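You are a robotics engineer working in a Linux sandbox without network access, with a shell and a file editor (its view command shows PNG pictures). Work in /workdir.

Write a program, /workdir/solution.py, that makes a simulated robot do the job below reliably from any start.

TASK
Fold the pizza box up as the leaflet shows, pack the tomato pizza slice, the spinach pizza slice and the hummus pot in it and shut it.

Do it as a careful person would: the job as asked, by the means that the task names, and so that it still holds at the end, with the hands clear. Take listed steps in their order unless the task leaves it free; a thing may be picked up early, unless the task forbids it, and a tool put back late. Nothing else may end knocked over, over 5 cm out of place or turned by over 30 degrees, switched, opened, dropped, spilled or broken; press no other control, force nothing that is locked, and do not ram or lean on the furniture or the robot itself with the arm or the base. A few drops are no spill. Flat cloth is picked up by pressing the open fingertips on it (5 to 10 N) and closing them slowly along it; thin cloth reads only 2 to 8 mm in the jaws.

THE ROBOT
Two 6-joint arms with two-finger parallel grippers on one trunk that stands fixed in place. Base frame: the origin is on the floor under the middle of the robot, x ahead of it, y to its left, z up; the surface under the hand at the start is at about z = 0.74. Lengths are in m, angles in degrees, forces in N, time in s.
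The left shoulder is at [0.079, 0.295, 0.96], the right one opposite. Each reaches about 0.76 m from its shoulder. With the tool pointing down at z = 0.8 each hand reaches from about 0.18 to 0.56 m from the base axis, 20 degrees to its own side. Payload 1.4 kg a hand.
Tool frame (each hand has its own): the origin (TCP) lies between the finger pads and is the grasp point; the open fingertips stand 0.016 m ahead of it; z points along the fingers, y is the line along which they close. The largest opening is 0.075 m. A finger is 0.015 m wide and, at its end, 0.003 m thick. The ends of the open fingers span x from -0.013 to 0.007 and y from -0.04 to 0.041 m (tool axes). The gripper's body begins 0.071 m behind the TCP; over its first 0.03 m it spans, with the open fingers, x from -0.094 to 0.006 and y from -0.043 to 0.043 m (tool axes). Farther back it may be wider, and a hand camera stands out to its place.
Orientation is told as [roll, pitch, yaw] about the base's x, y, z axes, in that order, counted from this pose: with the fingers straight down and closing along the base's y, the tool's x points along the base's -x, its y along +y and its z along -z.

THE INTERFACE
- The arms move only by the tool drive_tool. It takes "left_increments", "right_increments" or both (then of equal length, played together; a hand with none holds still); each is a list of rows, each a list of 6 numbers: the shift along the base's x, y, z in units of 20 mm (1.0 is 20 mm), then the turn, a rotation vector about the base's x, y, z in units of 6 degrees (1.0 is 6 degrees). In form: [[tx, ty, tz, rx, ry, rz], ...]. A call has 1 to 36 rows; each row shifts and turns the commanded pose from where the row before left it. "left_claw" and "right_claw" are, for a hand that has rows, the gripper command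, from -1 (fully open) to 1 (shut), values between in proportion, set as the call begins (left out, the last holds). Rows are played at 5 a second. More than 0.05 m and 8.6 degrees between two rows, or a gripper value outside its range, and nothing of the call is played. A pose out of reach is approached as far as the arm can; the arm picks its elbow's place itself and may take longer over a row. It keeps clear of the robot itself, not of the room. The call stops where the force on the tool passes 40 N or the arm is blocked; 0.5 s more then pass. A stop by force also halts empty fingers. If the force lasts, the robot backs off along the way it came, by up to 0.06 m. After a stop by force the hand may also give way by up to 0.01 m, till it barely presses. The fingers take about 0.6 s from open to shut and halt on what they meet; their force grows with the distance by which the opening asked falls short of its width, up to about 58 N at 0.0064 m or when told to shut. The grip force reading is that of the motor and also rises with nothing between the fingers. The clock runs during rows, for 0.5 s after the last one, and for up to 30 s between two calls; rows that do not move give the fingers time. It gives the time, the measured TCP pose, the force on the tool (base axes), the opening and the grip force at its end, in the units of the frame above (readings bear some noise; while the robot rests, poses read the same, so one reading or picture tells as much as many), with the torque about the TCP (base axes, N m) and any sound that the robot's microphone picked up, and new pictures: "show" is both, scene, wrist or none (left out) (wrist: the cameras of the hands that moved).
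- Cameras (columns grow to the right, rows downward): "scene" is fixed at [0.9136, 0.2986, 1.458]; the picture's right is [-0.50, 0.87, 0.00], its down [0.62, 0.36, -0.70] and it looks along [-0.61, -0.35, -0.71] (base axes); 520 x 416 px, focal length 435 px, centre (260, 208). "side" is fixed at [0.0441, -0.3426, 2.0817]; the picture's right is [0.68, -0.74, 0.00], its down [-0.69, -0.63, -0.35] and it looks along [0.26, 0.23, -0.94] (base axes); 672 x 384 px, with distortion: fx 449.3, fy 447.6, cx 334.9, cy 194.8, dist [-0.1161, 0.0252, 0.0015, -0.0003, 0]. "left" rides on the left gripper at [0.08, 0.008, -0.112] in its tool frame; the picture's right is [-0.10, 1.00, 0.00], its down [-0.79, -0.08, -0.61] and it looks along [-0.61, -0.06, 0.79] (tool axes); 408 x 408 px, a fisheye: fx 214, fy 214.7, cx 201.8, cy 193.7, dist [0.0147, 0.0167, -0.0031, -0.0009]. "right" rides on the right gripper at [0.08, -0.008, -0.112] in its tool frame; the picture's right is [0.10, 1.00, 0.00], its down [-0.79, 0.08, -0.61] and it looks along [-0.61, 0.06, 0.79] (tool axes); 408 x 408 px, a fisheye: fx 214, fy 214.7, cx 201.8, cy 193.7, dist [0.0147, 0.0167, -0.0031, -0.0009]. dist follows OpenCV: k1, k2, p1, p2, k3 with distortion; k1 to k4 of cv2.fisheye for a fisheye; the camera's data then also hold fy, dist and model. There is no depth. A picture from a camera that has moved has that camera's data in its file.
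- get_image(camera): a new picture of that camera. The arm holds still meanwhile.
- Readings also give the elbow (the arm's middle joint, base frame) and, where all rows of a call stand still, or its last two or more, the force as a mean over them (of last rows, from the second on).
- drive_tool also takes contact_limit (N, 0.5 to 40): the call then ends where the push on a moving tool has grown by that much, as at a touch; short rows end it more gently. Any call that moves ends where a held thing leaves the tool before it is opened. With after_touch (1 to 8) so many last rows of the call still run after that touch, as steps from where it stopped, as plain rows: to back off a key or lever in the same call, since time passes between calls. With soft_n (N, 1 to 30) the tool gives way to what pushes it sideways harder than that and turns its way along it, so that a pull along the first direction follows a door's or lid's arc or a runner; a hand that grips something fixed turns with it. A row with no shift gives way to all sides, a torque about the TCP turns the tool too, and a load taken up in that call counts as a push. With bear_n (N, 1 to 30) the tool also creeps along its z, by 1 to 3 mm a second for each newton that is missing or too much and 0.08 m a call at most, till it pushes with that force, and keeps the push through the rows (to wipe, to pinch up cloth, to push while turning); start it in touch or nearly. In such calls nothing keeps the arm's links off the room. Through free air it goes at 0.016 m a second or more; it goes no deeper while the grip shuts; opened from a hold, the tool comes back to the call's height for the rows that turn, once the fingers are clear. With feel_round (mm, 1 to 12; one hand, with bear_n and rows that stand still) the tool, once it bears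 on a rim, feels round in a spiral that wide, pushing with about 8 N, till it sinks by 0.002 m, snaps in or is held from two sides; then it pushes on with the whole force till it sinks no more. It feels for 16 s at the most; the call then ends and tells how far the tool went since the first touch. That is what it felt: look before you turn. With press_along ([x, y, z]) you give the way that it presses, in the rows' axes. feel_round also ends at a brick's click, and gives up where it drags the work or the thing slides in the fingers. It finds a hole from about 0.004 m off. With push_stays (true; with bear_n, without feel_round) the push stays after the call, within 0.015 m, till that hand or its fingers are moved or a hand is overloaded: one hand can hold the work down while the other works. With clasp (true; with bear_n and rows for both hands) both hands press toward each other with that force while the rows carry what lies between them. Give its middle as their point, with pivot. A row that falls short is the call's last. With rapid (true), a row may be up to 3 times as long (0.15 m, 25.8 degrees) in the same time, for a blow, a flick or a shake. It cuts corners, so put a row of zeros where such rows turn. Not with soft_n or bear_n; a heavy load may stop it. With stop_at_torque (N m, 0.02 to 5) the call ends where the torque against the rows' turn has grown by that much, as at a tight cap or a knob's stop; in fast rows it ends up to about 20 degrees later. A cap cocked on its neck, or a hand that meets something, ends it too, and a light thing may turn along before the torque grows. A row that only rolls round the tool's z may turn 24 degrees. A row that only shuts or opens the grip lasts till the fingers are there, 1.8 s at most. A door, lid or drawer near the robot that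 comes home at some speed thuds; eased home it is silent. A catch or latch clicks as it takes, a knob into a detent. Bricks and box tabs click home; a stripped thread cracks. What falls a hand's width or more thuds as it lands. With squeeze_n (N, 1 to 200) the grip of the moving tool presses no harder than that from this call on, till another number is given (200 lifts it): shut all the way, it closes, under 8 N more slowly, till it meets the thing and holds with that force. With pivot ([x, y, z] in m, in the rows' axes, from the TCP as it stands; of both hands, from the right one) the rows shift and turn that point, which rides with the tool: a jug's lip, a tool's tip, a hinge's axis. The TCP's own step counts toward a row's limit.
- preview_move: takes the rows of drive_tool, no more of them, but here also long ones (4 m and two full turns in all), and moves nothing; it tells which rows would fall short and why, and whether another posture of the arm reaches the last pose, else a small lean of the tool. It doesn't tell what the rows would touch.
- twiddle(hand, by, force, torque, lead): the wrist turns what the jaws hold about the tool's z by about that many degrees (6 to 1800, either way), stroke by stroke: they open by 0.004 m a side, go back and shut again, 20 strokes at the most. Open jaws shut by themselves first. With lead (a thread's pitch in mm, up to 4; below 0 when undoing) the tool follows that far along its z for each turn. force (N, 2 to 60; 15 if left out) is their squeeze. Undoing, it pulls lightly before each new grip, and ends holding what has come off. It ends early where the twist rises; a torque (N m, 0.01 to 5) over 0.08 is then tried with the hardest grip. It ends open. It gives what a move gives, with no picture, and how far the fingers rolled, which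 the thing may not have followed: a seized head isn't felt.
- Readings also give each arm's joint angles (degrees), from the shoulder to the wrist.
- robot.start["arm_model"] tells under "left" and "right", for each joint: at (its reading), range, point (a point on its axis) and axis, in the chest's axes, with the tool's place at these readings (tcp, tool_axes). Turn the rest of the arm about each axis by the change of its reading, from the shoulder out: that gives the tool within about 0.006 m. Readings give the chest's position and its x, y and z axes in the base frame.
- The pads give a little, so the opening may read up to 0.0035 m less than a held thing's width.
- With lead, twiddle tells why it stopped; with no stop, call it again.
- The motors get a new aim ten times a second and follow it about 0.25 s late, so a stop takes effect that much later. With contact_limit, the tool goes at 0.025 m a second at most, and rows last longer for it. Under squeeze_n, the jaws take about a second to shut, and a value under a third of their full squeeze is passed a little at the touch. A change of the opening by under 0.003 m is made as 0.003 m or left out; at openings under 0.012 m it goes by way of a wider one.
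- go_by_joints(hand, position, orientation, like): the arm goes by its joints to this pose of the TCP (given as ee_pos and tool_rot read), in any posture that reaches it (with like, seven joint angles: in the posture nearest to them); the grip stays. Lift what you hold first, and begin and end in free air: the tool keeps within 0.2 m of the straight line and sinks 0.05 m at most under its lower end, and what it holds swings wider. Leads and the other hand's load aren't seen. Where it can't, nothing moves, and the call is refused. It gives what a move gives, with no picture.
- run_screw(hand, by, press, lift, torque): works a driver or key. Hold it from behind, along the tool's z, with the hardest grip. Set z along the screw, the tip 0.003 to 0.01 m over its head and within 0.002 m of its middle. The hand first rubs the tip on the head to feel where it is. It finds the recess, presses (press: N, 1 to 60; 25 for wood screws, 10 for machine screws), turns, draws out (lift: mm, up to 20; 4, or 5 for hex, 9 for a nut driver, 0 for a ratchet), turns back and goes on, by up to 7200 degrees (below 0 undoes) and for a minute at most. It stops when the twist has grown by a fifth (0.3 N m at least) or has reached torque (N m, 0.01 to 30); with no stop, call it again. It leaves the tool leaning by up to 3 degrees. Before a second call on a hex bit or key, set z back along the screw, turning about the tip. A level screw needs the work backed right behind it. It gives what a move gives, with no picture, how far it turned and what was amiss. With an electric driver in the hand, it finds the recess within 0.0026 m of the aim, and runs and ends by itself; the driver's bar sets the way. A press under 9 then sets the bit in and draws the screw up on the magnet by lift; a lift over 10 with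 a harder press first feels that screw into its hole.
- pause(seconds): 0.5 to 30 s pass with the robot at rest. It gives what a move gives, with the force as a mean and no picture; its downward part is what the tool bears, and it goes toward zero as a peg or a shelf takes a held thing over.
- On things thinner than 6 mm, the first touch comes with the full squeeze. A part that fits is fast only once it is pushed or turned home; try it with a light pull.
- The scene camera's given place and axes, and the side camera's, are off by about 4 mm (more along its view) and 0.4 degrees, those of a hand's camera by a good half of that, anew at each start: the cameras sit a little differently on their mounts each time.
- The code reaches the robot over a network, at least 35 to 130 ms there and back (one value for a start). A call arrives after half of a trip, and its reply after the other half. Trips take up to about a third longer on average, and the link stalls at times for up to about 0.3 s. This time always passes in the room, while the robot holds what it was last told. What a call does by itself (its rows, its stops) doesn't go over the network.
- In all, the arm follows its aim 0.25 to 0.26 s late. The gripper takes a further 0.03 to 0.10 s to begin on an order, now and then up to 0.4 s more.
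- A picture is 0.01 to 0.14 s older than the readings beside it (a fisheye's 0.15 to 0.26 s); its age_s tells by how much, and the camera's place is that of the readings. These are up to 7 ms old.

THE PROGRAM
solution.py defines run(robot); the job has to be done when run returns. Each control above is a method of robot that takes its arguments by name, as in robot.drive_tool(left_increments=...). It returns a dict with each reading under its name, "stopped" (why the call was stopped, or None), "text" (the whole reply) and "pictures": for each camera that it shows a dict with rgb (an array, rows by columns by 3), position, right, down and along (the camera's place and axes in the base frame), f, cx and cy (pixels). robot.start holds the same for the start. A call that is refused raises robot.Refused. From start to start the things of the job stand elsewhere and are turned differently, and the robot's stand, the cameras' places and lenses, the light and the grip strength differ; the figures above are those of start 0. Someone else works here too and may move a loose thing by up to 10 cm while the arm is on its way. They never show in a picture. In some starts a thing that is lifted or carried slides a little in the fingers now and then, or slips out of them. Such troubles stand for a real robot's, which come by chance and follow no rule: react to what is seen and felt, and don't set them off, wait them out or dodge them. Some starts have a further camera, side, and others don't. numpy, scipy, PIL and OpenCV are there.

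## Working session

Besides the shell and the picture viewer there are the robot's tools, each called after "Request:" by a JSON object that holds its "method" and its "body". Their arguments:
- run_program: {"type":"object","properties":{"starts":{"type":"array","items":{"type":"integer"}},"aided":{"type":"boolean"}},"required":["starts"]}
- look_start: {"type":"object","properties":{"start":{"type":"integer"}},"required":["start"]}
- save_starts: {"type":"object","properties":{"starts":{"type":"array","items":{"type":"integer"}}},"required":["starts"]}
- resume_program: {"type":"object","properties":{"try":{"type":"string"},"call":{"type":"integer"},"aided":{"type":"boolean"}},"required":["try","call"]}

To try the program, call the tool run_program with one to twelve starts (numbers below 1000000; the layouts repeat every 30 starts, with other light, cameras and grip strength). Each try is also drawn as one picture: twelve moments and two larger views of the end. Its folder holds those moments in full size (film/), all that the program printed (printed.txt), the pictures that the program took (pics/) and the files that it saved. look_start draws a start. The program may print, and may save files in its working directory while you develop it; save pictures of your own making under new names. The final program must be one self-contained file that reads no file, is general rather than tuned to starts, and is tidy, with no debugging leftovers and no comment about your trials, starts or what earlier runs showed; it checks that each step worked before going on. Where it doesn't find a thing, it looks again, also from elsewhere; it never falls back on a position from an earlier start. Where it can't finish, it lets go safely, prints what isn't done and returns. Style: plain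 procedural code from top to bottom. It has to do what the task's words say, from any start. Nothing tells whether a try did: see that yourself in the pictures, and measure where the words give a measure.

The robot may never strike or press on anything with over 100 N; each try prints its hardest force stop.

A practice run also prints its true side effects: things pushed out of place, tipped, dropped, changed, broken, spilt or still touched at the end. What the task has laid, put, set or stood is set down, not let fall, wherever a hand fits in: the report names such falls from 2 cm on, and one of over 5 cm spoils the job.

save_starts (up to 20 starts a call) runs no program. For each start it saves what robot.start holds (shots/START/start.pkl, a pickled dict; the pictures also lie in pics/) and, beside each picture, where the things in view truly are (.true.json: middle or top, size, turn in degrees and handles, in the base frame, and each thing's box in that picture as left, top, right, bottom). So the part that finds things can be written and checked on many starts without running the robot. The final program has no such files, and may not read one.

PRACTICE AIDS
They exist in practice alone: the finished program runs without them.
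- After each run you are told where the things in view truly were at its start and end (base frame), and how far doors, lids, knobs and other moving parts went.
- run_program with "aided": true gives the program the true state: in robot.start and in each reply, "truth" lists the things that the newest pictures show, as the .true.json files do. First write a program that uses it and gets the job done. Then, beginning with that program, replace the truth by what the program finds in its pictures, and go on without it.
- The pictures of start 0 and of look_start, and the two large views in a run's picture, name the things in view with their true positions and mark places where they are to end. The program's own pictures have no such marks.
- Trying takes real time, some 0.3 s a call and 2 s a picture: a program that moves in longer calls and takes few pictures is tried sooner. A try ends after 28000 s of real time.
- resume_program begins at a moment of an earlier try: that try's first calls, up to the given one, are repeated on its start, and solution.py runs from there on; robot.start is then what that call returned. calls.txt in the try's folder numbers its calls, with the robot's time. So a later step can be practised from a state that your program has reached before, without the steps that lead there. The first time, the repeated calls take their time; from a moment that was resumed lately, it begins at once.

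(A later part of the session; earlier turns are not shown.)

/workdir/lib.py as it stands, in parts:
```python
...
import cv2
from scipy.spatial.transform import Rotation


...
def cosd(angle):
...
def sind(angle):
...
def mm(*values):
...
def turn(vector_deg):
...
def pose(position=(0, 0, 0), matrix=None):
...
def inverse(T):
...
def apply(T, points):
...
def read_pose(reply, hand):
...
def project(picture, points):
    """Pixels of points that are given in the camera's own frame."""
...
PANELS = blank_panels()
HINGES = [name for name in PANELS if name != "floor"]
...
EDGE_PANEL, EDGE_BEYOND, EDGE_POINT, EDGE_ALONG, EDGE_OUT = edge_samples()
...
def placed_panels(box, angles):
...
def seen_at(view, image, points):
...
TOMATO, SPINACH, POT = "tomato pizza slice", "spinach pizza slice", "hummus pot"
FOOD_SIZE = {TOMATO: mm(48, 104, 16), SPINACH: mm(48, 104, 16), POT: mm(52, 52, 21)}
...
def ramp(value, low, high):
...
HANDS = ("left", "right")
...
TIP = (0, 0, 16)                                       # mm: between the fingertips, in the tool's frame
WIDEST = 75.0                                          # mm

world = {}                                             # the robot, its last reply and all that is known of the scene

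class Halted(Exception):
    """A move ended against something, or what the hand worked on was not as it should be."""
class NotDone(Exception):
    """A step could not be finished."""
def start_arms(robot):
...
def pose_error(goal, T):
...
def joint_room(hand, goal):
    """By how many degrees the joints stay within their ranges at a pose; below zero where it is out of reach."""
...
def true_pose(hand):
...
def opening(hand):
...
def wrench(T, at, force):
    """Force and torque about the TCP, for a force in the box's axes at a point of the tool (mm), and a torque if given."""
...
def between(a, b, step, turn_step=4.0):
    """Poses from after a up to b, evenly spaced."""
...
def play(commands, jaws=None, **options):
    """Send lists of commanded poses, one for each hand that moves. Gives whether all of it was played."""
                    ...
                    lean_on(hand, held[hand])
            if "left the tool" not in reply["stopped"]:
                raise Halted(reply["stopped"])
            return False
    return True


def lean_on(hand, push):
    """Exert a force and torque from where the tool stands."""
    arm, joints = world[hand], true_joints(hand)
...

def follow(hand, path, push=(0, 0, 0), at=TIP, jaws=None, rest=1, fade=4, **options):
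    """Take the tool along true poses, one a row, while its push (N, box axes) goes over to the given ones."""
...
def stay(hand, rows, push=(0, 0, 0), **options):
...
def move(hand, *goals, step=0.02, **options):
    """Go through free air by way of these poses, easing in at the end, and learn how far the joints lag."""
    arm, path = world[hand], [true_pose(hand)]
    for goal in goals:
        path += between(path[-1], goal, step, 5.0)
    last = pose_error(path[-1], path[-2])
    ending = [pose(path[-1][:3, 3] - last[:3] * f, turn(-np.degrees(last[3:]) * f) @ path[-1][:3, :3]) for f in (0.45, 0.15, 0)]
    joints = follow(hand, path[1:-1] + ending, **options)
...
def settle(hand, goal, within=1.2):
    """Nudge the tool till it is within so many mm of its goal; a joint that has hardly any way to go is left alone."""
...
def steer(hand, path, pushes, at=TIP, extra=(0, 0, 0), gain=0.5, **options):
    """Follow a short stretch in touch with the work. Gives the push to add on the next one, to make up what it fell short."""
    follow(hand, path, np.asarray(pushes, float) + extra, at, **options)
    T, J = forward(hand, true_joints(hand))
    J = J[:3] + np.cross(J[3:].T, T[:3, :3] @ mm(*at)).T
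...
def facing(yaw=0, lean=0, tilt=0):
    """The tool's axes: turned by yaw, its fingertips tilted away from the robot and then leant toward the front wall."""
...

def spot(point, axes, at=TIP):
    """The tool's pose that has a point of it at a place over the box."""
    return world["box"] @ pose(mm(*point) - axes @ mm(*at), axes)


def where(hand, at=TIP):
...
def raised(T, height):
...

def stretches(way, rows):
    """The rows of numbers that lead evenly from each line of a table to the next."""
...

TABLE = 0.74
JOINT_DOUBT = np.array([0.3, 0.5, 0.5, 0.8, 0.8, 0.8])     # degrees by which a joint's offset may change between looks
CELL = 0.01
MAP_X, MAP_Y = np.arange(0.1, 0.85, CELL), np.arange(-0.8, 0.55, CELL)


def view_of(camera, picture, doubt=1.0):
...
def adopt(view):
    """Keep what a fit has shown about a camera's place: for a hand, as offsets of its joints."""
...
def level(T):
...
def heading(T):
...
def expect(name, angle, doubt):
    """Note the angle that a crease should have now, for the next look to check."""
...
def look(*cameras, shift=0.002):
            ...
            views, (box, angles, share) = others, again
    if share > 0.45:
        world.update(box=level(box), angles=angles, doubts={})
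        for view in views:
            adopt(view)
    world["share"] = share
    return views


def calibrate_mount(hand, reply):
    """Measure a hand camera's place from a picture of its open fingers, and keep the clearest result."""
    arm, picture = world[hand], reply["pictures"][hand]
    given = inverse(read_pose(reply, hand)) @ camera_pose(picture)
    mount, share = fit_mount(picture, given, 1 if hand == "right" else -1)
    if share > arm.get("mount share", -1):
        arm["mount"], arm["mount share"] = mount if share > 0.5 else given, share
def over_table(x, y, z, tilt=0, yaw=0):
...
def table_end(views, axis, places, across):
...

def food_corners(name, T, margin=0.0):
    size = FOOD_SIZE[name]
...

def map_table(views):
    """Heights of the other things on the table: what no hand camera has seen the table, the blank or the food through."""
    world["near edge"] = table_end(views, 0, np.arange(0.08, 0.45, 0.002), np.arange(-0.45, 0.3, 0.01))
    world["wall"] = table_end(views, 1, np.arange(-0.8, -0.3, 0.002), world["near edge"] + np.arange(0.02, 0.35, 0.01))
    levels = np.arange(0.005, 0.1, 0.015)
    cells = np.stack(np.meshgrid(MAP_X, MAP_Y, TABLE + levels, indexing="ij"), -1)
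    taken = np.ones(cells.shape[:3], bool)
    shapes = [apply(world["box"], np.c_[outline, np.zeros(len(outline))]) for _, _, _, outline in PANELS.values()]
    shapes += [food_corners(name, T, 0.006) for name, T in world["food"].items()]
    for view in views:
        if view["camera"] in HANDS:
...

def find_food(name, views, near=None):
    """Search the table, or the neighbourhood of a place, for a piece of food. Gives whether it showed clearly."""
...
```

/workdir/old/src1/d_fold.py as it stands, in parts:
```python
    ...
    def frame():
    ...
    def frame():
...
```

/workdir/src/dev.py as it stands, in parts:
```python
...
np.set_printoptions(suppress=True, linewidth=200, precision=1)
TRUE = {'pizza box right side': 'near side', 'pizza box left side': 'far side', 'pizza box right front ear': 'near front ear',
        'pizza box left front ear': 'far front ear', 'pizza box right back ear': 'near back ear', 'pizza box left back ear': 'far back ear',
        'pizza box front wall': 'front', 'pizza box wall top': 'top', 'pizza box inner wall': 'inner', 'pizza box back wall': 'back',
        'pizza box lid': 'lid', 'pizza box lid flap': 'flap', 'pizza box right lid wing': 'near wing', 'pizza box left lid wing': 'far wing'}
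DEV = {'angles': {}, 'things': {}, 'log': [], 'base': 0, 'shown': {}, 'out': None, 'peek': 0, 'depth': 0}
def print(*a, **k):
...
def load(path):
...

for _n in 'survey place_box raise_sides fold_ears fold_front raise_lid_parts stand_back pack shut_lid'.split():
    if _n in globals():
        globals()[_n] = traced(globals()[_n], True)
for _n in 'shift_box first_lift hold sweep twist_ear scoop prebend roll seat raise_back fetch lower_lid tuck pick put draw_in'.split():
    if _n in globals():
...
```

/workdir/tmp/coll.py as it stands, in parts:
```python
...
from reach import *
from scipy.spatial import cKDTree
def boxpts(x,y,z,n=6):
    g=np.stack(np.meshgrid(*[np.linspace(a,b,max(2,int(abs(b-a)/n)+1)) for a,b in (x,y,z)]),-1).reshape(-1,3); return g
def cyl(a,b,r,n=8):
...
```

View /workdir/tmp/a.png

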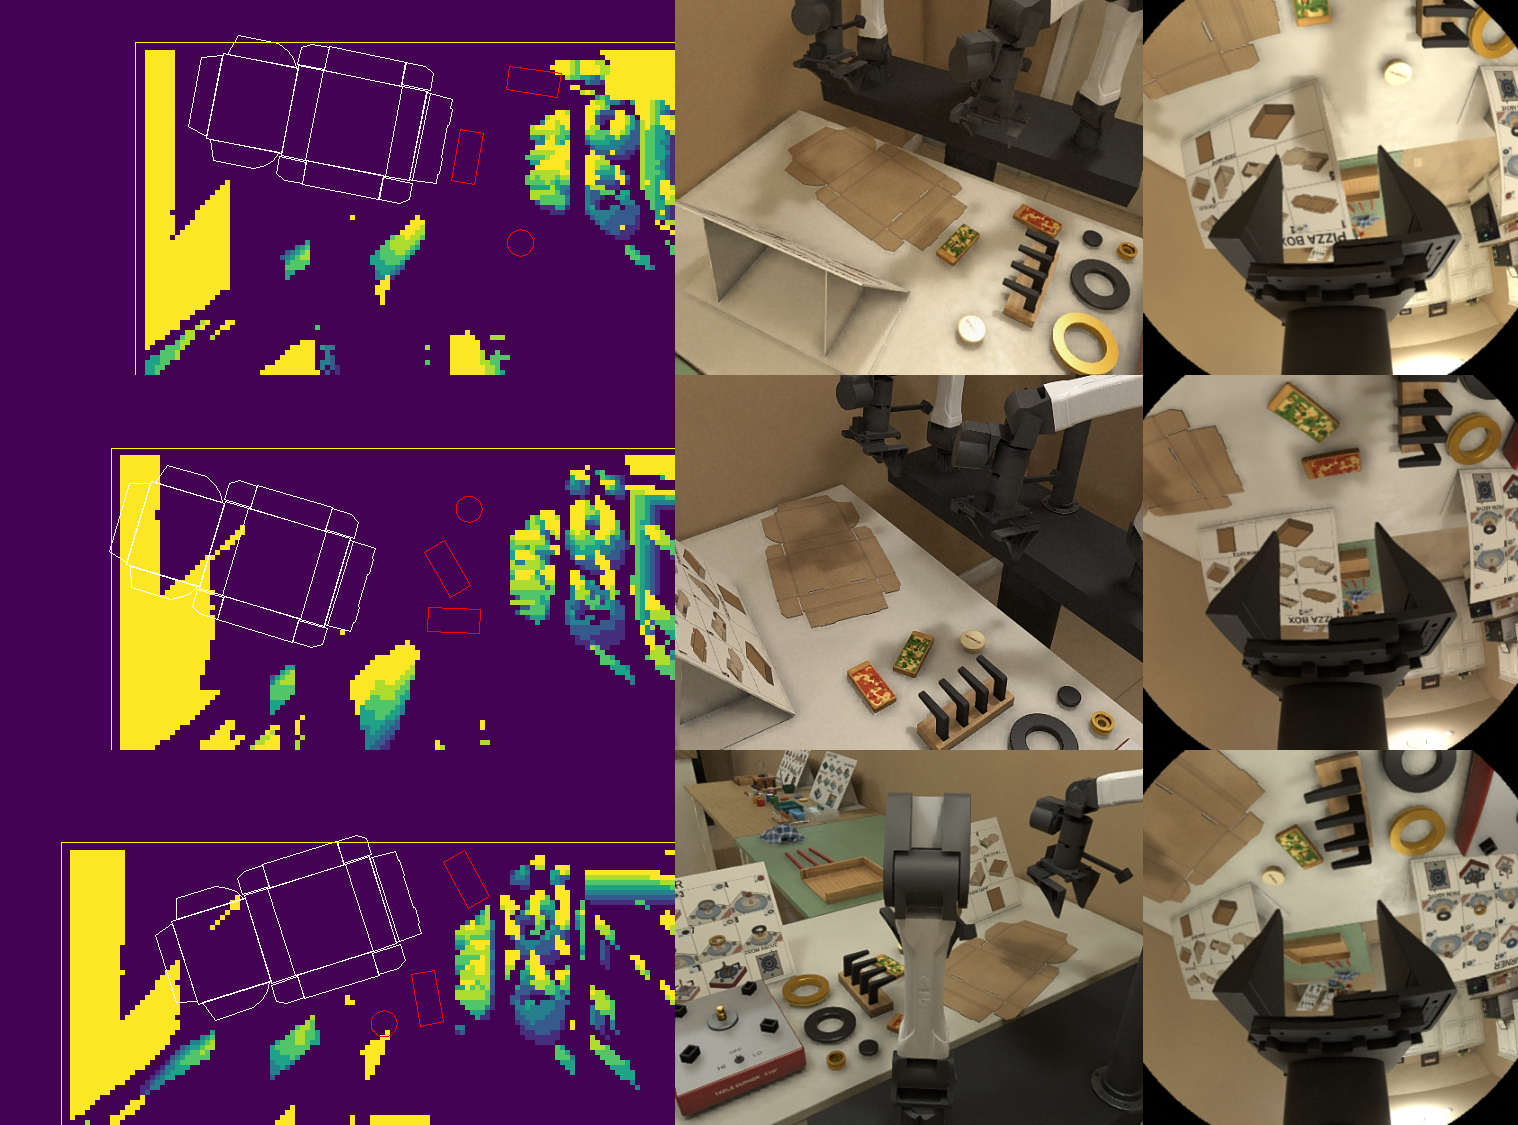

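```bash
cd /workdir; python3 - <<'EOF'
import re
p='src/a_geom.py'; s=open(p).read()
s=s.replace("from scipy.spatial.transform import Rotation\n","from scipy.spatial import cKDTree\nfrom scipy.spatial.transform import Rotation\n")
open(p,'w').write(s)

p='src/c_arm.py'; s=open(p).read()
s=s.replace('''            if "left the tool" not in reply["stopped"]:
                raise Halted(reply["stopped"])
            return False
''','''            if "left the tool" not in reply["stopped"]:
                raise Halted(reply["stopped"])
            return False
        for hand in rows:
            if hand + " hand out of reach" in reply["text"]:
                restart_command(hand)
                raise Halted("a pose was out of reach")
''')
s=s.replace('''def lean_on(hand, push):''','''def restart_command(hand):
    """Make the commanded pose known again after the arm has fallen short of it."""
    reply = world["reply"]
    world[hand].update(command=read_pose(reply, hand), push=np.zeros(6))
    world["reply"] = world["robot"].go_by_joints(hand=hand, position=reply[hand + "_ee_pos"], orientation=reply[hand + "_tool_rot"],
                                                 like=reply[hand + "_joint angles"])


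def lean_on(hand, push):''')
s=s.replace('''    for goal in goals:
        path += between(path[-1], goal, step, 5.0)
''','''    for goal in goals:
        if len(path) == 1 or np.abs(pose_error(goal, path[-1])).max() > 1e-4:
            path += between(path[-1], goal, step, 5.0)
''')
s=s.replace('''def spot(point, axes, at=TIP):
    """The tool's pose that has a point of it at a place over the box."""
    return world["box"] @ pose(mm(*point) - axes @ mm(*at), axes)
''','''def spot(point, axes, at=TIP, frame=None):
    """The tool's pose that has a point of it at a place over the box, or in another frame."""
    return (world["box"] if frame is None else frame) @ pose(mm(*point) - axes @ mm(*at), axes)
''')
s=s.replace('''def stretches(way, rows):''','''def lifted(T, height):
    """The pose, raised if need be till the fingertips are so many mm over the table."""
    return raised(T, max(0, height - (apply(T, mm(*TIP))[2] - TABLE) * 1000))


def approach(hand, goal, height=105, **options):
    """Go to a pose by way of a safe height."""
    move(hand, lifted(true_pose(hand), height), lifted(goal, height), goal, step=0.03, **options)


def stretches(way, rows):''')
s=s.replace('''WIDEST = 75.0                                          # mm
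''','''WIDEST = 75.0                                          # mm
TABLE = 0.74
''')
open(p,'w').write(s)

p='src/d_see.py'; s=open(p).read()
s=s.replace("TABLE = 0.74\n","")
s=s.replace("MAP_X, MAP_Y = np.arange(0.1, 0.85, CELL), np.arange(-0.8, 0.55, CELL)\n",
"CELLS = np.stack(np.meshgrid(np.arange(0.15, 0.8, CELL), np.arange(0.06, 0.5, CELL), TABLE + np.arange(0.005, 0.1, 0.015), indexing=\"ij\"), -1)\n")
s=s.replace("CELL = 0.01\n","").replace("CELL)","0.01)")
a=s.index("def map_table(views):"); b=s.index("def find_food(")
s=s[:a]+'''def carve(view):
    """Strike out of the map of other things all cells through which a view shows the table, the blank or the food."""
    shapes = [apply(T, np.c_[outline, np.zeros(len(outline))])
              for T, (_, _, _, outline) in zip(placed_panels(world["box"], world["angles"]), PANELS.values())]
    known = np.zeros(view["brown"].shape, np.uint8)
    for shape in shapes + [food_corners(name, T, 0.008) for name, T in world["food"].items()]:
        rim = np.linspace(shape, np.roll(shape, 1, 0), 6).reshape(-1, 3)
        pixels = project(view["picture"], apply(inverse(view["pose"]), rim))
        cv2.fillConvexPoly(known, cv2.convexHull(pixels.round().astype(np.int32)), 1)
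    clear = view["free"] * np.maximum(cv2.dilate(known, np.ones((5, 5), np.uint8)), view["brown"] < 0.27)
    world["taken"] &= seen_at(view, clear.astype(np.float32), CELLS) < 0.5


def obstacles(without=None):
    """A search tree of points on the other things that stand on the table, and on the food."""
    taken = np.logical_or.accumulate(world["taken"][..., ::-1], 2)[..., ::-1] & world["taken"][..., :1]
    points = [CELLS[cv2.morphologyEx(taken.astype(np.uint8), cv2.MORPH_OPEN, np.ones((2, 2), np.uint8), anchor=(0, 0)) > 0], [[0, 0, 0]]]
    for name, T in world["food"].items():
        if name != without:
            corners = food_corners(name, T)
            rim = np.linspace(corners, np.roll(corners.reshape(2, -1, 3), 1, 1).reshape(-1, 3), 2 if name == POT else 20).reshape(-1, 3)
            points += [rim, (rim + T[:3, 3]) / 2]
    return cKDTree(np.vstack(points))


'''+s[b:]
s=s.replace('''    map_table(views)
    return views''','''    world["near edge"] = table_end(views, 0, np.arange(0.08, 0.45, 0.002), np.arange(-0.45, 0.3, 0.01))
    world["wall"] = table_end(views, 1, np.arange(-0.8, -0.3, 0.002), world["near edge"] + np.arange(0.02, 0.35, 0.01))
    world["far limit"] = max(0.515, box_points(world["box"])[:, 0].max() - 0.01)
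    world["taken"] = CELLS[..., 0] > world["near edge"] + 0.015
    for view in views:
        if view["camera"] in HANDS:
            carve(view)
    return views''')
s=s.replace('''def food_corners(''','''def box_points(box):
    """Points along the edges of the box as it is folded now, if it stood at this place."""
    panels = placed_panels(box, world["angles"])[EDGE_PANEL[::2]]
    return np.einsum("nij,nj->ni", panels[:, :3, :3], EDGE_POINT[::2]) + panels[:, :3, 3]


def food_corners(''')
s=s.replace('''    if share > 0.45:
        world.update(box=level(box), angles=angles, doubts={})
        for view in views:
            adopt(view)
    world["share"] = share
    return views''','''    world["share"] = share
    if share < 0.45:
        raise Halted("the box was not seen")
    moved = np.linalg.norm(box[:2, 3] - world["box"][:2, 3])
    world.update(box=level(box), angles=angles, doubts={})
    for view in views:
        adopt(view)
    if moved > 0.03 + shift:
        raise Halted("the box has been moved")
    return views''')
open(p,'w').write(s)
EOF
cat > src/e_place.py <<'EOF'
from d_see import *


# ---------------------------------------------------------------- holding the box and sliding it to where it can be worked on

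def press_down(hand, u, v, axes, press, jaws=0):
    """Set the fingertips on a flat part of the box and bear down on it."""
    approach(hand, spot((u, v, 95), axes), jaws=jaws, squeeze_n=200)
    look(hand)
    move(hand, spot((u, v, 15), axes))
    settle(hand, spot((u, v, 15), axes), 2)
    move(hand, spot((u, v, 4.5), axes), step=0.004, push=(0, 0, 0))
    follow(hand, [spot((u, v, 4.5), axes)] * 4, (0, 0, -press / 2))
    brace(hand, (0, 0, -press))
    if np.linalg.norm(where(hand) - (u, v, 4)) > 20:
        raise Halted("the hand did not come down on the box")


def brace(hand, force):
    lean_on(hand, wrench(true_pose(hand), TIP, force))


def let_up(hand, height=100):
    T = true_pose(hand)
    follow(hand, [T] * 4 + [raised(T, 3), raised(T, 8)])
    move(hand, lifted(T, height))


def park(hand, **options):
    goal = over_table(0.3, 0.25 if hand == "left" else -0.28, 0.98, 15)
    if np.linalg.norm(true_pose(hand)[:3, 3] - goal[:3, 3]) > 0.02:
        approach(hand, goal, 225 if world["angles"]["back"] > 20 else 130, **options)


def hand_points(jaws):
    """Points on the outside of a hand, in the tool's frame."""
    side = np.array([(7, jaws / 2 + 3, 16), (7, jaws / 2 + 24, -55), (7, 43, -100), (-94, 43, -100), (-94, 43, -65), (-8, jaws / 2 + 3, 16)])
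    points = np.vstack([*np.linspace(side, np.roll(side, 1, 0), 6, endpoint=False), (92, 20, -100), (92, 20, -125), (-44, 40, -170), (-44, 45, -220)])
    return np.vstack([points, points * [1, -1, 1]]) / 1000


def clearance(things, points):
    """How many mm these points keep from the other things and from the wall."""
    return 1000 * min(things.query(points, distance_upper_bound=0.05)[0].min(), 0.05, points[:, 1].min() - world["wall"])


# For each stage: the best place for the box (x, y, heading), a point of it that the table has to bear,
# and the hands' hardest poses there (hand, fingertips, yaw, lean, tilt, jaws).
STATIONS = {
    "sides": ((0.39, -0.135, 8), (-92, 0), [
        ("right", (121, 0, 0), 90, 0, 0, 62), ("right", (121, 0, 95), 90, 0, 0, 62), ("right", (-121, 0, 0), 90, 0, 0, 62),
        ("right", (-110, 0, 20), 90, 0, -42, 50), ("right", (0, 166, 0), 0, 0, 0, 62), ("right", (0, 166, 95), 0, 0, 0, 62),
        ("right", (118, -35, 0), 90, 28, 0, 75), ("right", (-118, -35, 0), 90, 28, 0, 75),
        ("left", (10, 50, 3), 0, -35, 0, 0), ("left", (-50, 50, 3), 0, -35, 0, 0)]),
    "ears": ((0.39, -0.135, 8), (-65, 0), [
        ("right", (88, 122, 31), -75, 0, 0, 50), ("right", (88, 122, 100), -75, 0, 0, 50), ("right", (100, -122, 100), 90, 0, 0, 50),
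        ("right", (-92, -111, 31), -90, 0, 0, 50), ("right", (-100, 111, 100), 100, 0, 0, 50), ("right", (77, 36, 31), 72, 0, 0, 0),
        ("left", (55, 172, 3), 0, -42, 0, 0)]),
    "front": ((0.39, -0.135, 8), (-65, 0), [
        ("left", (-5, 197, 2), 0, -30, 0, 0), ("left", (-5, 131, 4), 0, 12, 0, 0), ("left", (-5, 104, 35), 0, -40, 0, 75),
        ("left", (-5, 68, 25), 0, 0, 0, 36), ("left", (-5, 78, 100), 0, 0, 0, 36), ("left", (-5, 110, 105), 0, 5, 0, 36),
        ("left", (0, 78, 90), -90, 0, 0, 60), ("right", (-10, -35, 3), 0, 17, 0, 0)]),
    "lid": ((0.39, -0.045, 8), (-87, -220), [
        ("right", (112, -220, 0), 90, 0, 0, 54), ("right", (112, -220, 95), 90, 0, 0, 54), ("right", (-105, -220, 18), 90, 0, -42, 42),
        ("right", (0, -309, 0), 0, 0, 0, 75), ("right", (-100, -187, 0), 90, 12, 0, 75), ("right", (-54, -304, 80), 0, 15, 30, 66),
        ("right", (-20, -57, 215), 0, -22, 30, 0), ("right", (-20, -210, 160), 0, -52, 30, 0),
        ("left", (0, -58, 3), 0, -20, 8, 0), ("left", (0, -58, 95), 0, -20, 8, 0), ("left", (0, -10, 3), 0, -27, 8, 0)]),
    "shut": ((0.39, -0.045, 8), (-70, 0), [
        ("right", (0, -272, 205), 0, 15, 0, 0), ("right", (0, -246, 87), 0, 26, 0, 0), ("right", (0, -138, 90), 0, 45, 0, 75),
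        ("right", (0, -38, 48), 0, 10, 0, 75), ("left", (0, 110, 38), 0, -33, 8, 0), ("left", (0, 70, 70), 0, -20, 8, 0)]),
}


def station_cost(stage, box, things, enough):
    """How ill a place for the box suits a stage: too near to things, the wall or the table's edge, or out of reach."""
    _, borne, poses = STATIONS[stage]
    edges, now = box_points(box), box_points(world["box"])
    short = [10 - clearance(things, edges), 1000 * (edges[:, 0].max() - world["far limit"]),
             12 - 1000 * (apply(box, mm(*borne, 0))[0] - world["near edge"]),
             min(6, clearance(things, now)) - clearance(things, np.vstack([box_points(T) for T in between(world["box"], box, 0.02, 6)]))]
    cost = (np.maximum(0, short) ** 2).sum() / 2
    for hand, point, yaw, lean, tilt, jaws in poses:
        if cost < enough:
            T = spot(point, facing(yaw, lean, tilt), frame=box)
            cost += max(0, 10 - clearance(things, apply(T, hand_points(jaws)))) ** 2 / 2 + min(100, max(0, 4 - joint_room(hand, T)) ** 2)
    return cost


def choose_station(stage):
    """The place for the box that suits a stage best; where it stands, unless another is clearly better."""
    best, things, scale = STATIONS[stage][0], obstacles(), (0.025, 0.035, 7)
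    steps = np.stack(np.meshgrid(np.arange(-6, 10) * 0.01, np.arange(-12, 10) * 0.0125, np.arange(-6, 5) * 4.0), -1).reshape(-1, 3)
    costs = ((steps / scale) ** 2).sum(1)
    chosen = world["box"]
    least = (((np.r_[chosen[:2, 3], heading(chosen)] - best) / scale) ** 2).sum() * 0.8 + station_cost(stage, chosen, things, np.inf) - 3
    for k in np.argsort(costs):
        if costs[k] < least:
            x, y, angle = best + steps[k]
            box = pose([x, y, TABLE], turn([0, 0, angle]))
            cost = costs[k] + station_cost(stage, box, things, least - costs[k])
            if cost < least:
                chosen, least = box, cost
    return chosen


def shift_box(goal):
    """Slide the box over the table under the open fingertips."""
    park("left")
    press_down("right", 0, -25, facing(0, 0, 12), 8, WIDEST)
    grip, extra = inverse(world["box"]) @ true_pose("right"), np.zeros(3)
    path = [T @ grip for T in between(world["box"], goal, 0.005, 2.0)]
    way = (path[-1] - true_pose("right"))[:3, 3] @ world["box"][:3, :3]
    arc = 0.04 * np.radians(heading(goal) - heading(world["box"]))
    rub = np.r_[way, 0, 0, 0.04 * arc] * 2.8 / np.hypot(np.linalg.norm(way), arc)
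    try:
        for rows in np.array_split(path, len(path) // 5 + 1) + [path[-1:] * 3] * 3:
            extra = steer("right", list(rows), rub - [0, 0, 8, 0, 0, 0], extra=extra) * [1, 1, 0]
            if np.linalg.norm(pose_error(path[-1], true_pose("right"))[:2]) < 0.004 and np.array_equal(rows[-1], path[-1]):
                break
    finally:
        world["box"] = level(true_pose("right") @ inverse(grip))
    let_up("right", 120)
    look("right", shift=0.008)


def place_box(stage):
    for _ in range(3):
        goal = choose_station(stage)
        if np.linalg.norm(pose_error(goal, world["box"]) * [1, 1, 1, 0.2, 0.2, 0.2]) < 0.008:
            break
        shift_box(goal)
EOF
python3 - <<'EOF'
p='/workdir/src/c_arm.py'; s=open(p).read()
s=s.replace('''    follow(hand, path, np.asarray(pushes, float) + extra, at, **options)
''','''    pushes = np.array(pushes, float)
    pushes[..., :3] += extra
    follow(hand, path, pushes, at, **options)
''')
open(p,'w').write(s)
EOF
cat > src/f_fold.py <<'EOF'
from e_place import *


# ---------------------------------------------------------------- folding the box

SIDES, WINGS = ("near side", "far side"), ("far wing", "near wing")
EARS = ("far back ear", "near back ear", "near front ear", "far front ear")
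STARTED = 9                                            # degrees from which a finger can push a panel up by its edge


def ray(angle):
    return np.array([cosd(angle), sind(angle)])


def sprung_back(angle):
    return max(0.0, 0.64 * (angle - 17))


def crease_frame(name, along):
    """In the box's frame: x runs out over the flat panel and y along its crease. Also the panel's length and width (mm)."""
    _, point, axis, outline = PANELS[name]
    C = pose(point + np.abs(axis) * along / 1000, np.stack([np.cross([0, 0, 1.0], axis), -axis, [0, 0, 1]], 1))
    length, width = np.ptp(outline @ C[:2, :2], axis=0) * 1000
    return C, length - 2.8 * (name == "inner"), width


def first_lift(name, along):
    """Start a flat panel: pinch it from its crease to its edge, and roll the hand over the finger on the crease."""
    C, length, _ = crease_frame(name, along)
    axes = turn(2.3 * C[:3, 1]) @ facing(90 * abs(C[0, 0]))
    inner, wide = -np.sign(axes[:, 1] @ C[:3, 0]), length + 13

    def at(z, jaws=wide):
        return spot(apply(C, mm(-2, 0, z + 1.3)) * 1000, axes, (0, inner * jaws / 2, 16))

    approach("right", at(25), jaws=wide, squeeze_n=200)
    look("right")
    move("right", at(8), step=0.01)
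    settle("right", at(8))
    move("right", at(0), step=0.003, push=(0, 0, 0))
    follow("right", [at(0)] * 3, (0, 0, -12))
    follow("right", [at(0, wide - 11 * min(1, k / 4)) for k in range(7)], (0, 0, -12), jaws=0, squeeze_n=9)
    T = true_pose("right")
    follow("right", [T] * 4, (0, 0, -24))
    follow("right", [T] * 2, (0, 0, -24), jaws=0, squeeze_n=17)
    T = inverse(world["box"]) @ true_pose("right")
    pivot, angle = apply(T, mm(0, inner * opening("right") / 2, 16)) * 1000, 0
    while angle < 42 and opening("right") > 0.6 * length:
        finger = (0, inner * opening("right") / 2, 16)
        follow("right", [spot(pivot, turn(-C[:3, 1] * (angle + k)) @ T[:3, :3], finger) for k in (2, 4, 6)],
               (0, 0, -24 + 0.3 * max(0, angle - 12)), finger)
        angle += 6
    world["angles"][name] += sprung_back(angle - 6 * (opening("right") < 0.6 * length))
    world["play"][name] = 1.0
    T = true_pose("right")
    follow("right", [T] * 3 + [raised(T, z) for z in (2, 4, 6)], jaws=opening("right") + 8, squeeze_n=200)
    play({"right": [world["right"]["command"]] * 2}, {"right": WIDEST})
    move("right", T @ pose([0, 0, -0.045]), at(70))


def sweep(name, along, axes, top):
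    """With the outer finger, push a started panel over to an angle from which it springs back to where it belongs."""
    C, length, width = crease_frame(name, along)
    finger = (7 * (abs(axes[2, 0]) > 0.1), np.sign(axes[:, 1] @ C[:3, 0]) * WIDEST / 2, 16)
    axes, start, bias = turn(4 * C[:3, 1]) @ axes, world["angles"][name], 0.0
    edge = length * ray(start) + 1.3 * ray(start - 90)
    lap = min(14.0, edge[1])                           # how far the fingertip reaches down past the edge
    grip = min(3.8, 1.5 + 2.5 * cosd(start))

    def at(out, up):
        return spot(apply(C, mm(out + bias, 0, up)) * 1000, axes, finger)

    def here():
        return apply(inverse(C), where("right", finger) / 1000)[::2] * 1000 - [bias, 0]

    def state():
        """The panel's angle as the fingertip tells it, and how far from the crease that bears on it."""
        out, up = here()
        if out > 1.3:
            return np.degrees(np.arctan2(up + lap, out) + 1.3 / length), np.clip(up if out < 8 else length, length - lap - 6, length - lap)
        return np.degrees(np.arctan2(up, out) + 1.3 / np.hypot(out, up)), np.hypot(out, up)

    def place(angle, lever):
        return 1.3 * ray(angle - 90) + (length * ray(angle) - [0, lap] if angle < 90 else lever * ray(angle))

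    def force(angle, lever, extra):
        moment = 0.88 * width * ramp(angle - start, -4, 17 + 0.56 * start) + 150 * (name in SIDES) * ramp(angle, 133, 142)
        if angle >= 90:
            return (moment / lever + extra) * ray(angle + 90) - ray(angle) * np.clip(1 + 0.4 * (lever - length + 10), 0.5, 3)
        inward = max(moment / length / max(sind(angle), 0.85), grip * (angle < 60)) + extra * sind(angle)
        return np.array([-1, np.clip(((moment / length + extra) / inward - sind(angle)) / max(cosd(angle), 0.5), -0.3, 0.3)]) * inward

    def go(places, forces, fade):
        follow("right", [at(*p) for p in places], np.array(forces) @ C[:3, [0, 2]].T, finger, fade=fade)

    touch = edge - [0, lap]
    approach("right", at(edge[0] + 9, 70), jaws=WIDEST, squeeze_n=200)
    look("right")
    move("right", at(*touch + [9, 1]), step=0.01)
    settle("right", at(*touch + [9, 0]), 2)
    expect(name, start, 90)
    go([touch + [max(0, 9 - 3 * k), 0] for k in range(8)], [(-grip * ramp(k, 2, 5), 0) for k in range(8)], 1)
    if start < 35:
        bias = np.clip(here()[0] - edge[0], -6, 3)
    extra = 0.0
    for _ in range(40):
        angle, lever = state()
        if angle > top - 2 or extra > 2.9:
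            break
        step = np.clip(0.6 * (top - angle), 4, 11)
        angles = angle + step * np.array([0.33, 0.67, 1])
        go([place(a, lever) for a in angles], [force(a, lever, extra) for a in angles], 2)
        extra = np.clip(0.95 * extra + 0.06 * (0.8 * step - state()[0] + angle), -2, 3)
        peek("right", f"{state()[0]:.0f} x {extra:.1f}", finger)
    angle, lever = state()
    angles = np.linspace(angle, max(sprung_back(angle) - 2, 60), 7)[1:]
    go([place(a, lever) for a in angles], [force(a, lever, 0) * share for a, share in zip(angles, np.linspace(0.6, 0, 6))], 1)
    (out, up), bias = place(angles[-1], lever), 0.0
    move("right", at(out + 12, up + 6), at(out + 14, 90), step=0.01)
    expect(name, sprung_back(angle), 25)


def raise_sides():
    angles = world["angles"]
    place_box("sides")
    for name in ("inner",) + SIDES:
        if world["angles"][name] < STARTED:
            park("left")
            first_lift(name, 0)
    for name, u in zip(SIDES, (10, -50)):
        if STARTED <= world["angles"][name] < 84:
            approach("right", spot((-110 if u > 0 else 110, -100, 110), facing(90, 28)))
            press_down("left", u, 50, facing(0, -35), 25)
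            sweep(name, -35, facing(90, 28), 158 if world["angles"][name] < 60 else 164)
            for end in ("front", "back"):
                expect(name.replace("side", end + " ear"), -20, 25)
            look("right")
            let_up("left")
    return world["angles"]["inner"] >= STARTED and min(world["angles"][name] for name in SIDES) >= 84


def twist_ear(name):
    """Pinch an ear from above and turn it in about its crease."""
    out, ahead = 1 if "far" in name else -1, 1 if "front" in name else -1
    lever, side = 44 if out > 0 else 33, PANELS[name][0]

    def at(angle, z, aside=0.0):
        way = ahead * (90 + out * angle)
        return spot((out * (91.5 + aside) + lever * cosd(way), ahead * 78.3 + lever * sind(way), z), facing(way - 180 * (out > 0)))

    start = next((a for a in np.arange(max(world["angles"][name], -25), 90, 3) if joint_room("right", at(a, 60)) > 4), 90)
    aside = 36 * cosd(world["angles"][side]) + lever * sind(start - world["angles"][name]) / max(cosd(start), 0.5)
    approach("right", at(start, 68, aside), jaws=50, squeeze_n=200)
    look("right")
    move("right", at(start, 32, aside), step=0.01)
    settle("right", at(start, 31, aside), 2)
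    expect(name, start, 90)
    follow("right", [at(start, 31, aside * share) for share in (1, 1, 1, 0.7, 0.4, 0, 0)], jaws=0, squeeze_n=16)
    for a, b in ((start, 110), (110, 162), (162, 92)):
        follow("right", [at(angle, 31) for angle in np.linspace(a, b, int(abs(b - a) / 7) + 2)[1:]])
        peek("right", f"{b}")
    follow("right", [at(92, 31)] * 3, jaws=20, squeeze_n=200)
    move("right", at(92, 100))
    expect(name, 84, 25)
    look("right", shift=0.005)


def fold_ears():
    place_box("ears")
    approach("right", spot((0, -130, 120), facing(45)))
    press_down("left", 55, 172, facing(0, -42), 16)
    for name in EARS:
        if world["angles"][name] < 74:
            twist_ear(name)
    approach("right", spot((-10, -35, 110), facing(0, 17)))
    let_up("left")
    world["angles"].update(inner=10.0, top=-2.0)
    return min(world["angles"][name] for name in EARS) >= 74


def wall_top(angle):
    """Where the front wall's upper crease is (v, z) at this angle of the wall."""
    return np.array([81.5, 1.3]) + 49.1 * ray(angle)


def scoop():
    """Get the fingertips under the inner wall's edge and lift the whole front of the blank."""
    def at(v, z):
        return spot((-5, v, z), facing(0, -30))

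    approach("left", at(196, 30), jaws=0, squeeze_n=200)
    look("left")
    move("left", at(196, 5), step=0.008)
    settle("left", at(196, 3), 2)
    for name, angle in (("front", 38), ("inner", 21)):
        expect(name, angle, 25)
    for way in ([(196, 3, 0, 0), (183, 2.5, -1, 0), (179, 15, -1.5, 0), (174, 29, -2, 0), (168, 39.5, -2.3, 0)],
                [(168, 39.5, -2, 0), (152, 56, -2.5, 0), (130, 70, -2.5, 0), (105, 79, -2.5, -0.5), (85, 81, -2.5, -1)]):
        extra = np.zeros(3)
        for rows in stretches(way, 4):
            extra = steer("left", [at(*row[:2]) for row in rows], np.c_[np.zeros(4), rows[:, 2:]], extra=extra)
            peek("left", f"{rows[-1, :2]}")
    follow("left", [at(*row) for row in np.linspace((95, 84), (150, 100), 5)])
    look("left")


def prebend():
    """Clamp the wall's top and the inner wall between the fingers, and bend them over against the front wall."""
    def at(wall, slope, back=0):
        return spot((-5, *(wall_top(wall) + back * ray(slope))), facing(0, slope - 90))

    def now():
        angles = world["angles"]
        return angles["front"], angles["front"] + angles["top"] + angles["inner"]

    approach("left", at(*now(), 75), jaws=36, squeeze_n=200)
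    look("left")
    wall, slope = now()
    move("left", at(wall, slope), step=0.01)
    settle("left", at(wall, slope))
    for name, angle in (("front", 23), ("top", 53), ("inner", 12)):
        expect(name, angle, 20)
    follow("left", [at(wall, slope)] * 5, jaws=0)
    peek("left", "clamped")
    for way, count in (([(wall, slope, 2.5), (3, 101, min(6, 2 + 0.2 * wall))], 3), ([(3, 101, 3.6), (40, 95, -1.6)], 2)):
        extra = np.zeros(3)
        for rows in np.split(stretches(way, 4 * count)[0], count):
            extra = steer("left", [at(*row[:2]) for row in rows], [(0, *(row[2] * ray(row[0] - 90))) for row in rows], extra=extra, gain=0.4)
            peek("left", f"{rows[-1, :2]}")
    follow("left", [at(40, 95)] * 3, jaws=36)
    move("left", at(40, 95, 75))
    look("left")


def roll():
    """With the outer finger, stand the front wall up; with the other, turn the inner wall down and squeeze it home."""
    def at(v, z, lean, jaws):
        return spot((-5, v, z), facing(0, -lean), (0, jaws / 2, 16))

    def behind(wall):
        return wall_top(wall) - 9 * ray(wall) + (1.3 + 8 * sind(max(0, 50 - wall))) * ray(wall - 90)

    start = world["angles"]["front"]
    approach("left", at(*behind(start) + [55, 58], 40, WIDEST), jaws=WIDEST, squeeze_n=200)
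    look("left")
    move("left", at(*behind(start) + [10, -2], 40, WIDEST), step=0.01)
    for name in ("front", "top", "inner"):
        expect(name, 90, 40)
    extra = np.zeros(3)
    for walls in np.linspace(start, 87, 16).reshape(4, 4):
        pushes = [(0, *(ray(wall + 90) * np.interp(wall, [start, 80, 87], [1, 3.8, 4.3]))) for wall in walls]
        extra = steer("left", [at(*behind(wall), 40, WIDEST) for wall in walls], pushes, (0, WIDEST / 2, 16), extra, 0.3)
        peek("left", f"{walls[-1]:.0f}", (0, WIDEST / 2, 16))
    way = [(85, 40, 40, 75, -4.3, 0), (85, 39, 40, 50, -4.2, -0.5), (85, 38, 20, 44, -4, -3), (85, 38, 2, 41, -3.6, -5),
           (84, 30, 0, 36, -2.8, -9), (83.5, 22, 0, 29, -2, -9), (83, 17, 0, 22, -1, -9)]
    for rows in stretches(way, 5):
        jaws = rows[-1, 3]
        extra = steer("left", [at(*row[:4]) for row in rows], np.c_[np.zeros(5), rows[:, 4:]], (0, jaws / 2, 16), extra, 0.3, jaws=jaws) * [1, 1, 0]
        peek("left", f"{rows[-1, :4]}", (0, jaws / 2, 16))
    height = where("left")[2]
    for squeeze in (20, 28, 36, 46, 58):
        if height < 30 and opening("left") > 11:
            follow("left", [spot((-5, 76, height), facing())] * 6, jaws=0, squeeze_n=squeeze)
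            peek("left", f"squeeze {squeeze}")
    home = height < 30 and 5 < opening("left") < 11
    stay("left", 4, jaws=36, squeeze_n=200)
    move("left", lifted(true_pose("left"), 100))
    return home


def seat():
    """Press the front wall's top down so that the tabs go into their slots."""
    def at(z):
        return spot((0, 78, z), facing(-90))

    approach("left", at(95), jaws=60, squeeze_n=200)
    look("left")
    move("left", at(61), step=0.01)
    settle("left", at(60))
    move("left", at(54), step=0.003, push=(0, 0, 0))
    for press in (7, 14, 21):
        follow("left", [at(53)] * 4, (0, 0, -press))
        peek("left", f"press {press}")
    let_up("left", 110)
    look("left")


def fold_front():
    place_box("front")
    if world["angles"]["inner"] < 70:
        approach("left", spot((0, 190, 110), facing(0, -30)))
        press_down("right", -10, -35, facing(0, 17), 22)
        if world["angles"]["front"] < 15:
            scoop()
        if world["angles"]["front"] >= 15 and world["angles"]["top"] < 40:
            prebend()
        world["heard"] = ""
        home = world["angles"]["top"] >= 40 and roll()
        if home:
            world["angles"].update(front=90.0, top=80.0, inner=100.0, **dict.fromkeys(SIDES + EARS[2:], 90.0))
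            world["doubts"] = {}
        let_up("right")
        park("right")
        if not home:
            look("left")
            return False
    seat()
    return world["heard"].count("click") >= 2


def raise_lid_parts():
    place_box("lid")
    for name, along in (("far wing", -220), ("near wing", -220), ("flap", 0)):
        if world["angles"][name] < STARTED:
            park("left")
            first_lift(name, along)
    approach("right", spot((60, -260, 110), facing(90, 12)))
    press_down("left", 0, -58, facing(0, -20, 8), 23)
    for name, pull in zip(WINGS, (2.5, -2.5)):
        if STARTED <= world["angles"][name] < 84:
            brace("left", (pull, 0, -23))
            sweep(name, -187, facing(90, 12), 165)
            look("right")
    if STARTED <= world["angles"]["flap"] < 32:
        brace("left", (0, -2, -23))
        sweep("flap", 0, facing(), 100)
        look("right")
    let_up("left")
    return min(world["angles"][name] for name in WINGS) >= 84 and world["angles"]["flap"] >= 32


def raise_back():
    """Take the lid by its flap and swing it up, taut, so that the back wall folds; then bend the flap in."""
    crease = (0, 0, 30)

    def at(angle, lean, back=0):
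        return spot((-20, -81.5 - 202.7 * cosd(angle), 1.3 + 202.7 * sind(angle)), facing(0, lean, 30), (0, 0, 30 + back))

    start = world["angles"]["back"] + 0.76 * world["angles"]["lid"]
    lean = np.interp(start, [0, 45], [15, -5])
    approach("right", at(start, lean, 80), 105 + 3 * start, jaws=66, squeeze_n=200)
    look("right")
    move("right", at(start, lean, 2), step=0.01)
    settle("right", at(start, lean, 1), 2)
    follow("right", [at(start, lean)] * 8, jaws=0, squeeze_n=30)
    peek("right", "pinched")
    for name, angle in (("back", 40), ("lid", 2), ("flap", 45)):
        expect(name, angle, 15)
    way = [(start, lean, 4, 0)] + [row for row in [(20, 8, 4, 0.6), (45, -2, 4, 0.9), (70, -12, 4, 1)] if row[0] > start + 5]
    for rows in stretches(way + [(97, -22, 4, 1.2), (97, -22, 4, 1.2), (70, -28, 2, 0), (48, -52, 2, -1), (48, -25, 1, -0.5), (48, -5, 0, 0)], 9):
        if opening("right") > 1.2:
            follow("right", [at(*row[:2]) for row in rows], [(0, *(pull * ray(180 - a) + lift * ray(90 - a))) for a, _, pull, lift in rows], crease)
            peek("right", f"{rows[-1, :2]}", crease)
    stay("right", 3, jaws=60, squeeze_n=200)
    move("right", true_pose("right") @ pose([0, 0, -0.06]))
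    look("right")


def stand_back():
    place_box("lid")
    press_down("left", 0, -10, facing(0, -27, 8), 18)
    raise_back()
    let_up("left")
    return world["angles"]["back"] >= 28
EOF
cat > src/h_main.py <<'EOF'
from f_fold import *


# ---------------------------------------------------------------- the job

def clear_hands():
    """Let go of the box, and take both hands up and away."""
    for hand in HANDS:
        stay(hand, 4, jaws=opening(hand) + 12 if opening(hand) > 1 else None, squeeze_n=200)
    for hand in sorted(HANDS, key=lambda hand: -true_pose(hand)[2, 3]):
        if where(hand)[2] < 200:
            move(hand, true_pose(hand) @ pose([0, 0, -0.04]))
        park(hand)


def look_all_round():
    """See how the box stands, from one place after another."""
    for x, y in ((0.3, 0.12), (0.36, 0.04), (0.26, 0.2)):
        move("left", over_table(x, y, 0.98, 15), jaws=WIDEST, step=0.03)
        try:
            look("left", "right", *world["cameras"], shift=0.15)
            return
        except Halted:
            pass
    raise NotDone("the box was lost from sight")


def until_done(step, failure, tries=4):
    """A step does what is still missing of it, and tells whether it is then seen to be done."""
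    for _ in range(tries):
        try:
            if step():
                return
        except Halted:
            clear_hands()
            look_all_round()
    raise NotDone(failure)
EOF
sed -i 's/first_lift hold sweep/first_lift press_down sweep/; s/survey place_box raise_sides/survey raise_sides/; s/shift_box first_lift/clear_hands shift_box first_lift/' src/dev.py
cat > tmp/plan.py <<'EOF'
import sys; sys.path.insert(0,'/workdir')
from lib import *
import lib
sys.path.insert(0,'/workdir/tmp')
from lay import truth
class R: pass
for s in range(30):
    r=R(); r.start=pickle.load(open(f'/workdir/shots/{s}/start.pkl','rb')); start_arms(r)
    d=truth(s); b=d['pizza box']
    world.update(angles=dict.fromkeys(HINGES,0.0),cameras={},food={n:pose([*d[n]['centre'][:2],TABLE+FOOD_SIZE[n][2]],turn([0,0,d[n]['yaw']])) for n in FOOD_SIZE if n in d})
    world['box']=pose([*b['centre'][:2],TABLE],turn([0,0,b['yaw']-180]))
    for h in HANDS: calibrate_mount(h,r.start)
    views=[view_of(c,p) for c,p in r.start['pictures'].items()]
    world["near edge"] = table_end(views, 0, np.arange(0.08, 0.45, 0.002), np.arange(-0.45, 0.3, 0.01))
    world["wall"] = table_end(views, 1, np.arange(-0.8, -0.3, 0.002), world["near edge"] + np.arange(0.02, 0.35, 0.01))
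    world["far limit"] = max(0.515, box_points(world["box"])[:, 0].max() - 0.01)
    world['taken']=np.zeros(CELLS.shape[:3],bool)
    if 'drying block' in d:
        c=d['drying block']['centre']; world['taken']=(abs(CELLS[...,0]-c[0])<0.09)&(abs(CELLS[...,1]-c[1]+.005)<0.04)&(CELLS[...,2]<0.825)
    line=f"{s:2d} e {world['near edge']:.2f} w {world['wall']:.2f} ({b['centre'][0]:.2f} {b['centre'][1]:.2f} {heading(world['box']):3.0f})"; t=time.time()
    for stage,then in (('sides',{'near side':90,'far side':90,'inner':14}),('ears',dict.fromkeys(EARS,85)),('front',dict(front=90,top=90,inner=90)),('lid',{'far wing':90,'near wing':90,'flap':45,'back':40}),('shut',{})):
        B=choose_station(stage); c=station_cost(stage,B,obstacles(),np.inf)
        line+=f" | {'stay' if B is world['box'] else f'{B[0,3]:.2f} {B[1,3]:.2f} {heading(B):.0f}'} c{c:.0f}"
        world['box']=B; world['angles'].update(then)
    print(line,f'{time.time()-t:.1f}s')
EOF
./build.py && python3 tmp/plan.py
```

```text
1538 lines
 0 e 0.18 w -0.54 (0.34 -0.09 -11) | 0.36 -0.14 4 c0 | stay c0 | stay c0 | 0.37 -0.04 4 c0 | stay c0 0.5s
 1 e 0.23 w -0.59 (0.46 -0.26 -16) | 0.39 -0.16 8 c0 | 0.39 -0.17 4 c0 | 0.37 -0.15 12 c0 | 0.39 -0.06 8 c0 | 0.39 -0.06 4 c0 0.9s
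 2 e 0.28 w -0.69 (0.43 -0.16  18) | 0.39 -0.14 8 c0 | stay c0 | stay c0 | 0.39 -0.04 8 c0 | stay c2 0.2s
 3 e 0.19 w -0.56 (0.41 -0.19  -5) | 0.38 -0.15 8 c0 | 0.36 -0.12 8 c0 | stay c0 | 0.38 -0.06 8 c0 | stay c0 0.6s
 4 e 0.27 w -0.48 (0.49 -0.01  22) | 0.39 -0.14 8 c0 | stay c0 | stay c0 | 0.39 -0.04 8 c0 | stay c2 0.2s
 5 e 0.19 w -0.52 (0.40 -0.10  21) | 0.39 -0.14 8 c0 | stay c0 | stay c0 | 0.39 -0.04 8 c0 | stay c2 0.2s
 6 e 0.33 w -0.63 (0.47 -0.20 -17) | 0.43 -0.17 16 c3 | 0.41 -0.15 8 c0 | 0.41 -0.11 20 c23 | 0.40 -0.06 8 c0 | 0.42 -0.04 0 c0 15.3s
 7 e 0.27 w -0.68 (0.46 -0.17 -20) | 0.39 -0.14 8 c0 | stay c0 | stay c0 | 0.39 -0.04 8 c0 | stay c2 0.2s
 8 e 0.27 w -0.64 (0.42 -0.11  20) | 0.39 -0.14 8 c0 | stay c1 | stay c0 | 0.39 -0.04 8 c0 | stay c1 0.2s
 9 e 0.28 w -0.68 (0.45 -0.18 -11) | 0.38 -0.16 12 c0 | 0.37 -0.20 8 c0 | 0.36 -0.15 16 c2 | 0.39 -0.07 8 c0 | 0.37 -0.07 8 c0 5.0s
10 e 0.33 w -0.45 (0.50 -0.06   5) | 0.42 -0.11 20 c124 | 0.40 -0.11 20 c0 | stay c0 | 0.40 -0.01 8 c0 | 0.41 -0.04 4 c0 17.4s
11 e 0.23 w -0.57 (0.37 -0.18   9) | 0.37 -0.14 4 c0 | stay c0 | stay c0 | 0.37 -0.04 4 c0 | stay c0 0.4s
12 e 0.23 w -0.52 (0.51 -0.16 -21) | 0.39 -0.14 8 c0 | stay c2 | stay c0 | 0.39 -0.04 8 c0 | stay c1 0.2s
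13 e 0.33 w -0.63 (0.49 -0.26   9) | 0.43 -0.20 16 c0 | 0.41 -0.15 8 c0 | 0.41 -0.12 16 c0 | 0.39 -0.04 12 c0 | 0.41 -0.12 -4 c3 8.4s
14 e 0.23 w -0.59 (0.43 -0.14 -39) | 0.39 -0.14 8 c0 | stay c2 | stay c0 | 0.39 -0.04 8 c0 | stay c2 0.2s
15 e 0.18 w -0.53 (0.36 -0.05  15) | 0.38 -0.14 8 c0 | stay c0 | stay c0 | 0.38 -0.04 8 c0 | stay c0 0.2s
16 e 0.23 w -0.58 (0.47 -0.19  -8) | 0.39 -0.18 8 c0 | 0.40 -0.20 0 c0 | 0.34 -0.17 16 c0 | 0.39 -0.08 8 c0 | 0.39 -0.08 4 c0 5.9s
17 e 0.23 w -0.58 (0.40 -0.16   9) | 0.39 -0.14 8 c0 | 0.39 -0.14 4 c0 | stay c0 | 0.39 -0.04 8 c0 | stay c2 0.2s
18 e 0.28 w -0.58 (0.46 -0.08 -11) | 0.39 -0.14 8 c0 | stay c0 | stay c0 | 0.39 -0.04 8 c0 | stay c2 0.2s
19 e 0.33 w -0.62 (0.50 -0.17   0) | 0.44 -0.22 4 c1 | stay c0 | 0.40 -0.05 24 c42 | 0.40 -0.11 8 c1 | 0.42 -0.11 -4 c0 27.2s
20 e 0.28 w -0.53 (0.45 -0.10   7) | 0.39 -0.14 8 c0 | stay c0 | stay c0 | 0.39 -0.04 8 c0 | stay c2 0.2s
21 e 0.19 w -0.58 (0.34 -0.12 -14) | 0.36 -0.14 4 c0 | stay c3 | stay c0 | 0.37 -0.04 4 c0 | stay c0 0.7s
22 e 0.23 w -0.48 (0.41 0.02  -7) | 0.39 -0.14 8 c0 | stay c0 | stay c0 | 0.39 -0.04 8 c0 | stay c2 0.2s
23 e 0.27 w -0.63 (0.43 -0.20 -24) | 0.39 -0.18 8 c0 | 0.40 -0.17 8 c0 | 0.35 -0.16 20 c7 | 0.39 -0.07 8 c0 | 0.39 -0.07 4 c0 8.4s
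24 e 0.32 w -0.60 (0.51 -0.15 -27) | 0.42 -0.16 8 c0 | stay c0 | 0.39 -0.14 16 c14 | 0.39 -0.04 8 c0 | 0.40 -0.04 4 c0 9.9s
25 e 0.27 w -0.63 (0.48 -0.19  -1) | 0.39 -0.16 8 c0 | 0.39 -0.16 16 c1 | 0.36 -0.16 16 c1 | 0.39 -0.06 8 c0 | 0.39 -0.06 4 c0 3.1s
26 e 0.23 w -0.57 (0.43 -0.17 -24) | 0.39 -0.15 8 c0 | 0.39 -0.12 12 c0 | stay c0 | 0.39 -0.06 8 c0 | 0.39 -0.06 4 c0 0.3s
27 e 0.23 w -0.57 (0.47 -0.19  -4) | 0.38 -0.18 8 c0 | stay c0 | 0.34 -0.17 20 c0 | 0.39 -0.07 8 c0 | 0.39 -0.07 4 c0 5.8s
28 e 0.23 w -0.57 (0.39 -0.12   4) | 0.37 -0.14 4 c0 | stay c0 | stay c0 | 0.37 -0.04 4 c0 | stay c0 0.3s
29 e 0.28 w -0.58 (0.45 -0.12 -24) | 0.39 -0.14 8 c0 | stay c0 | stay c1 | 0.39 -0.04 8 c0 | stay c2 0.2s
```

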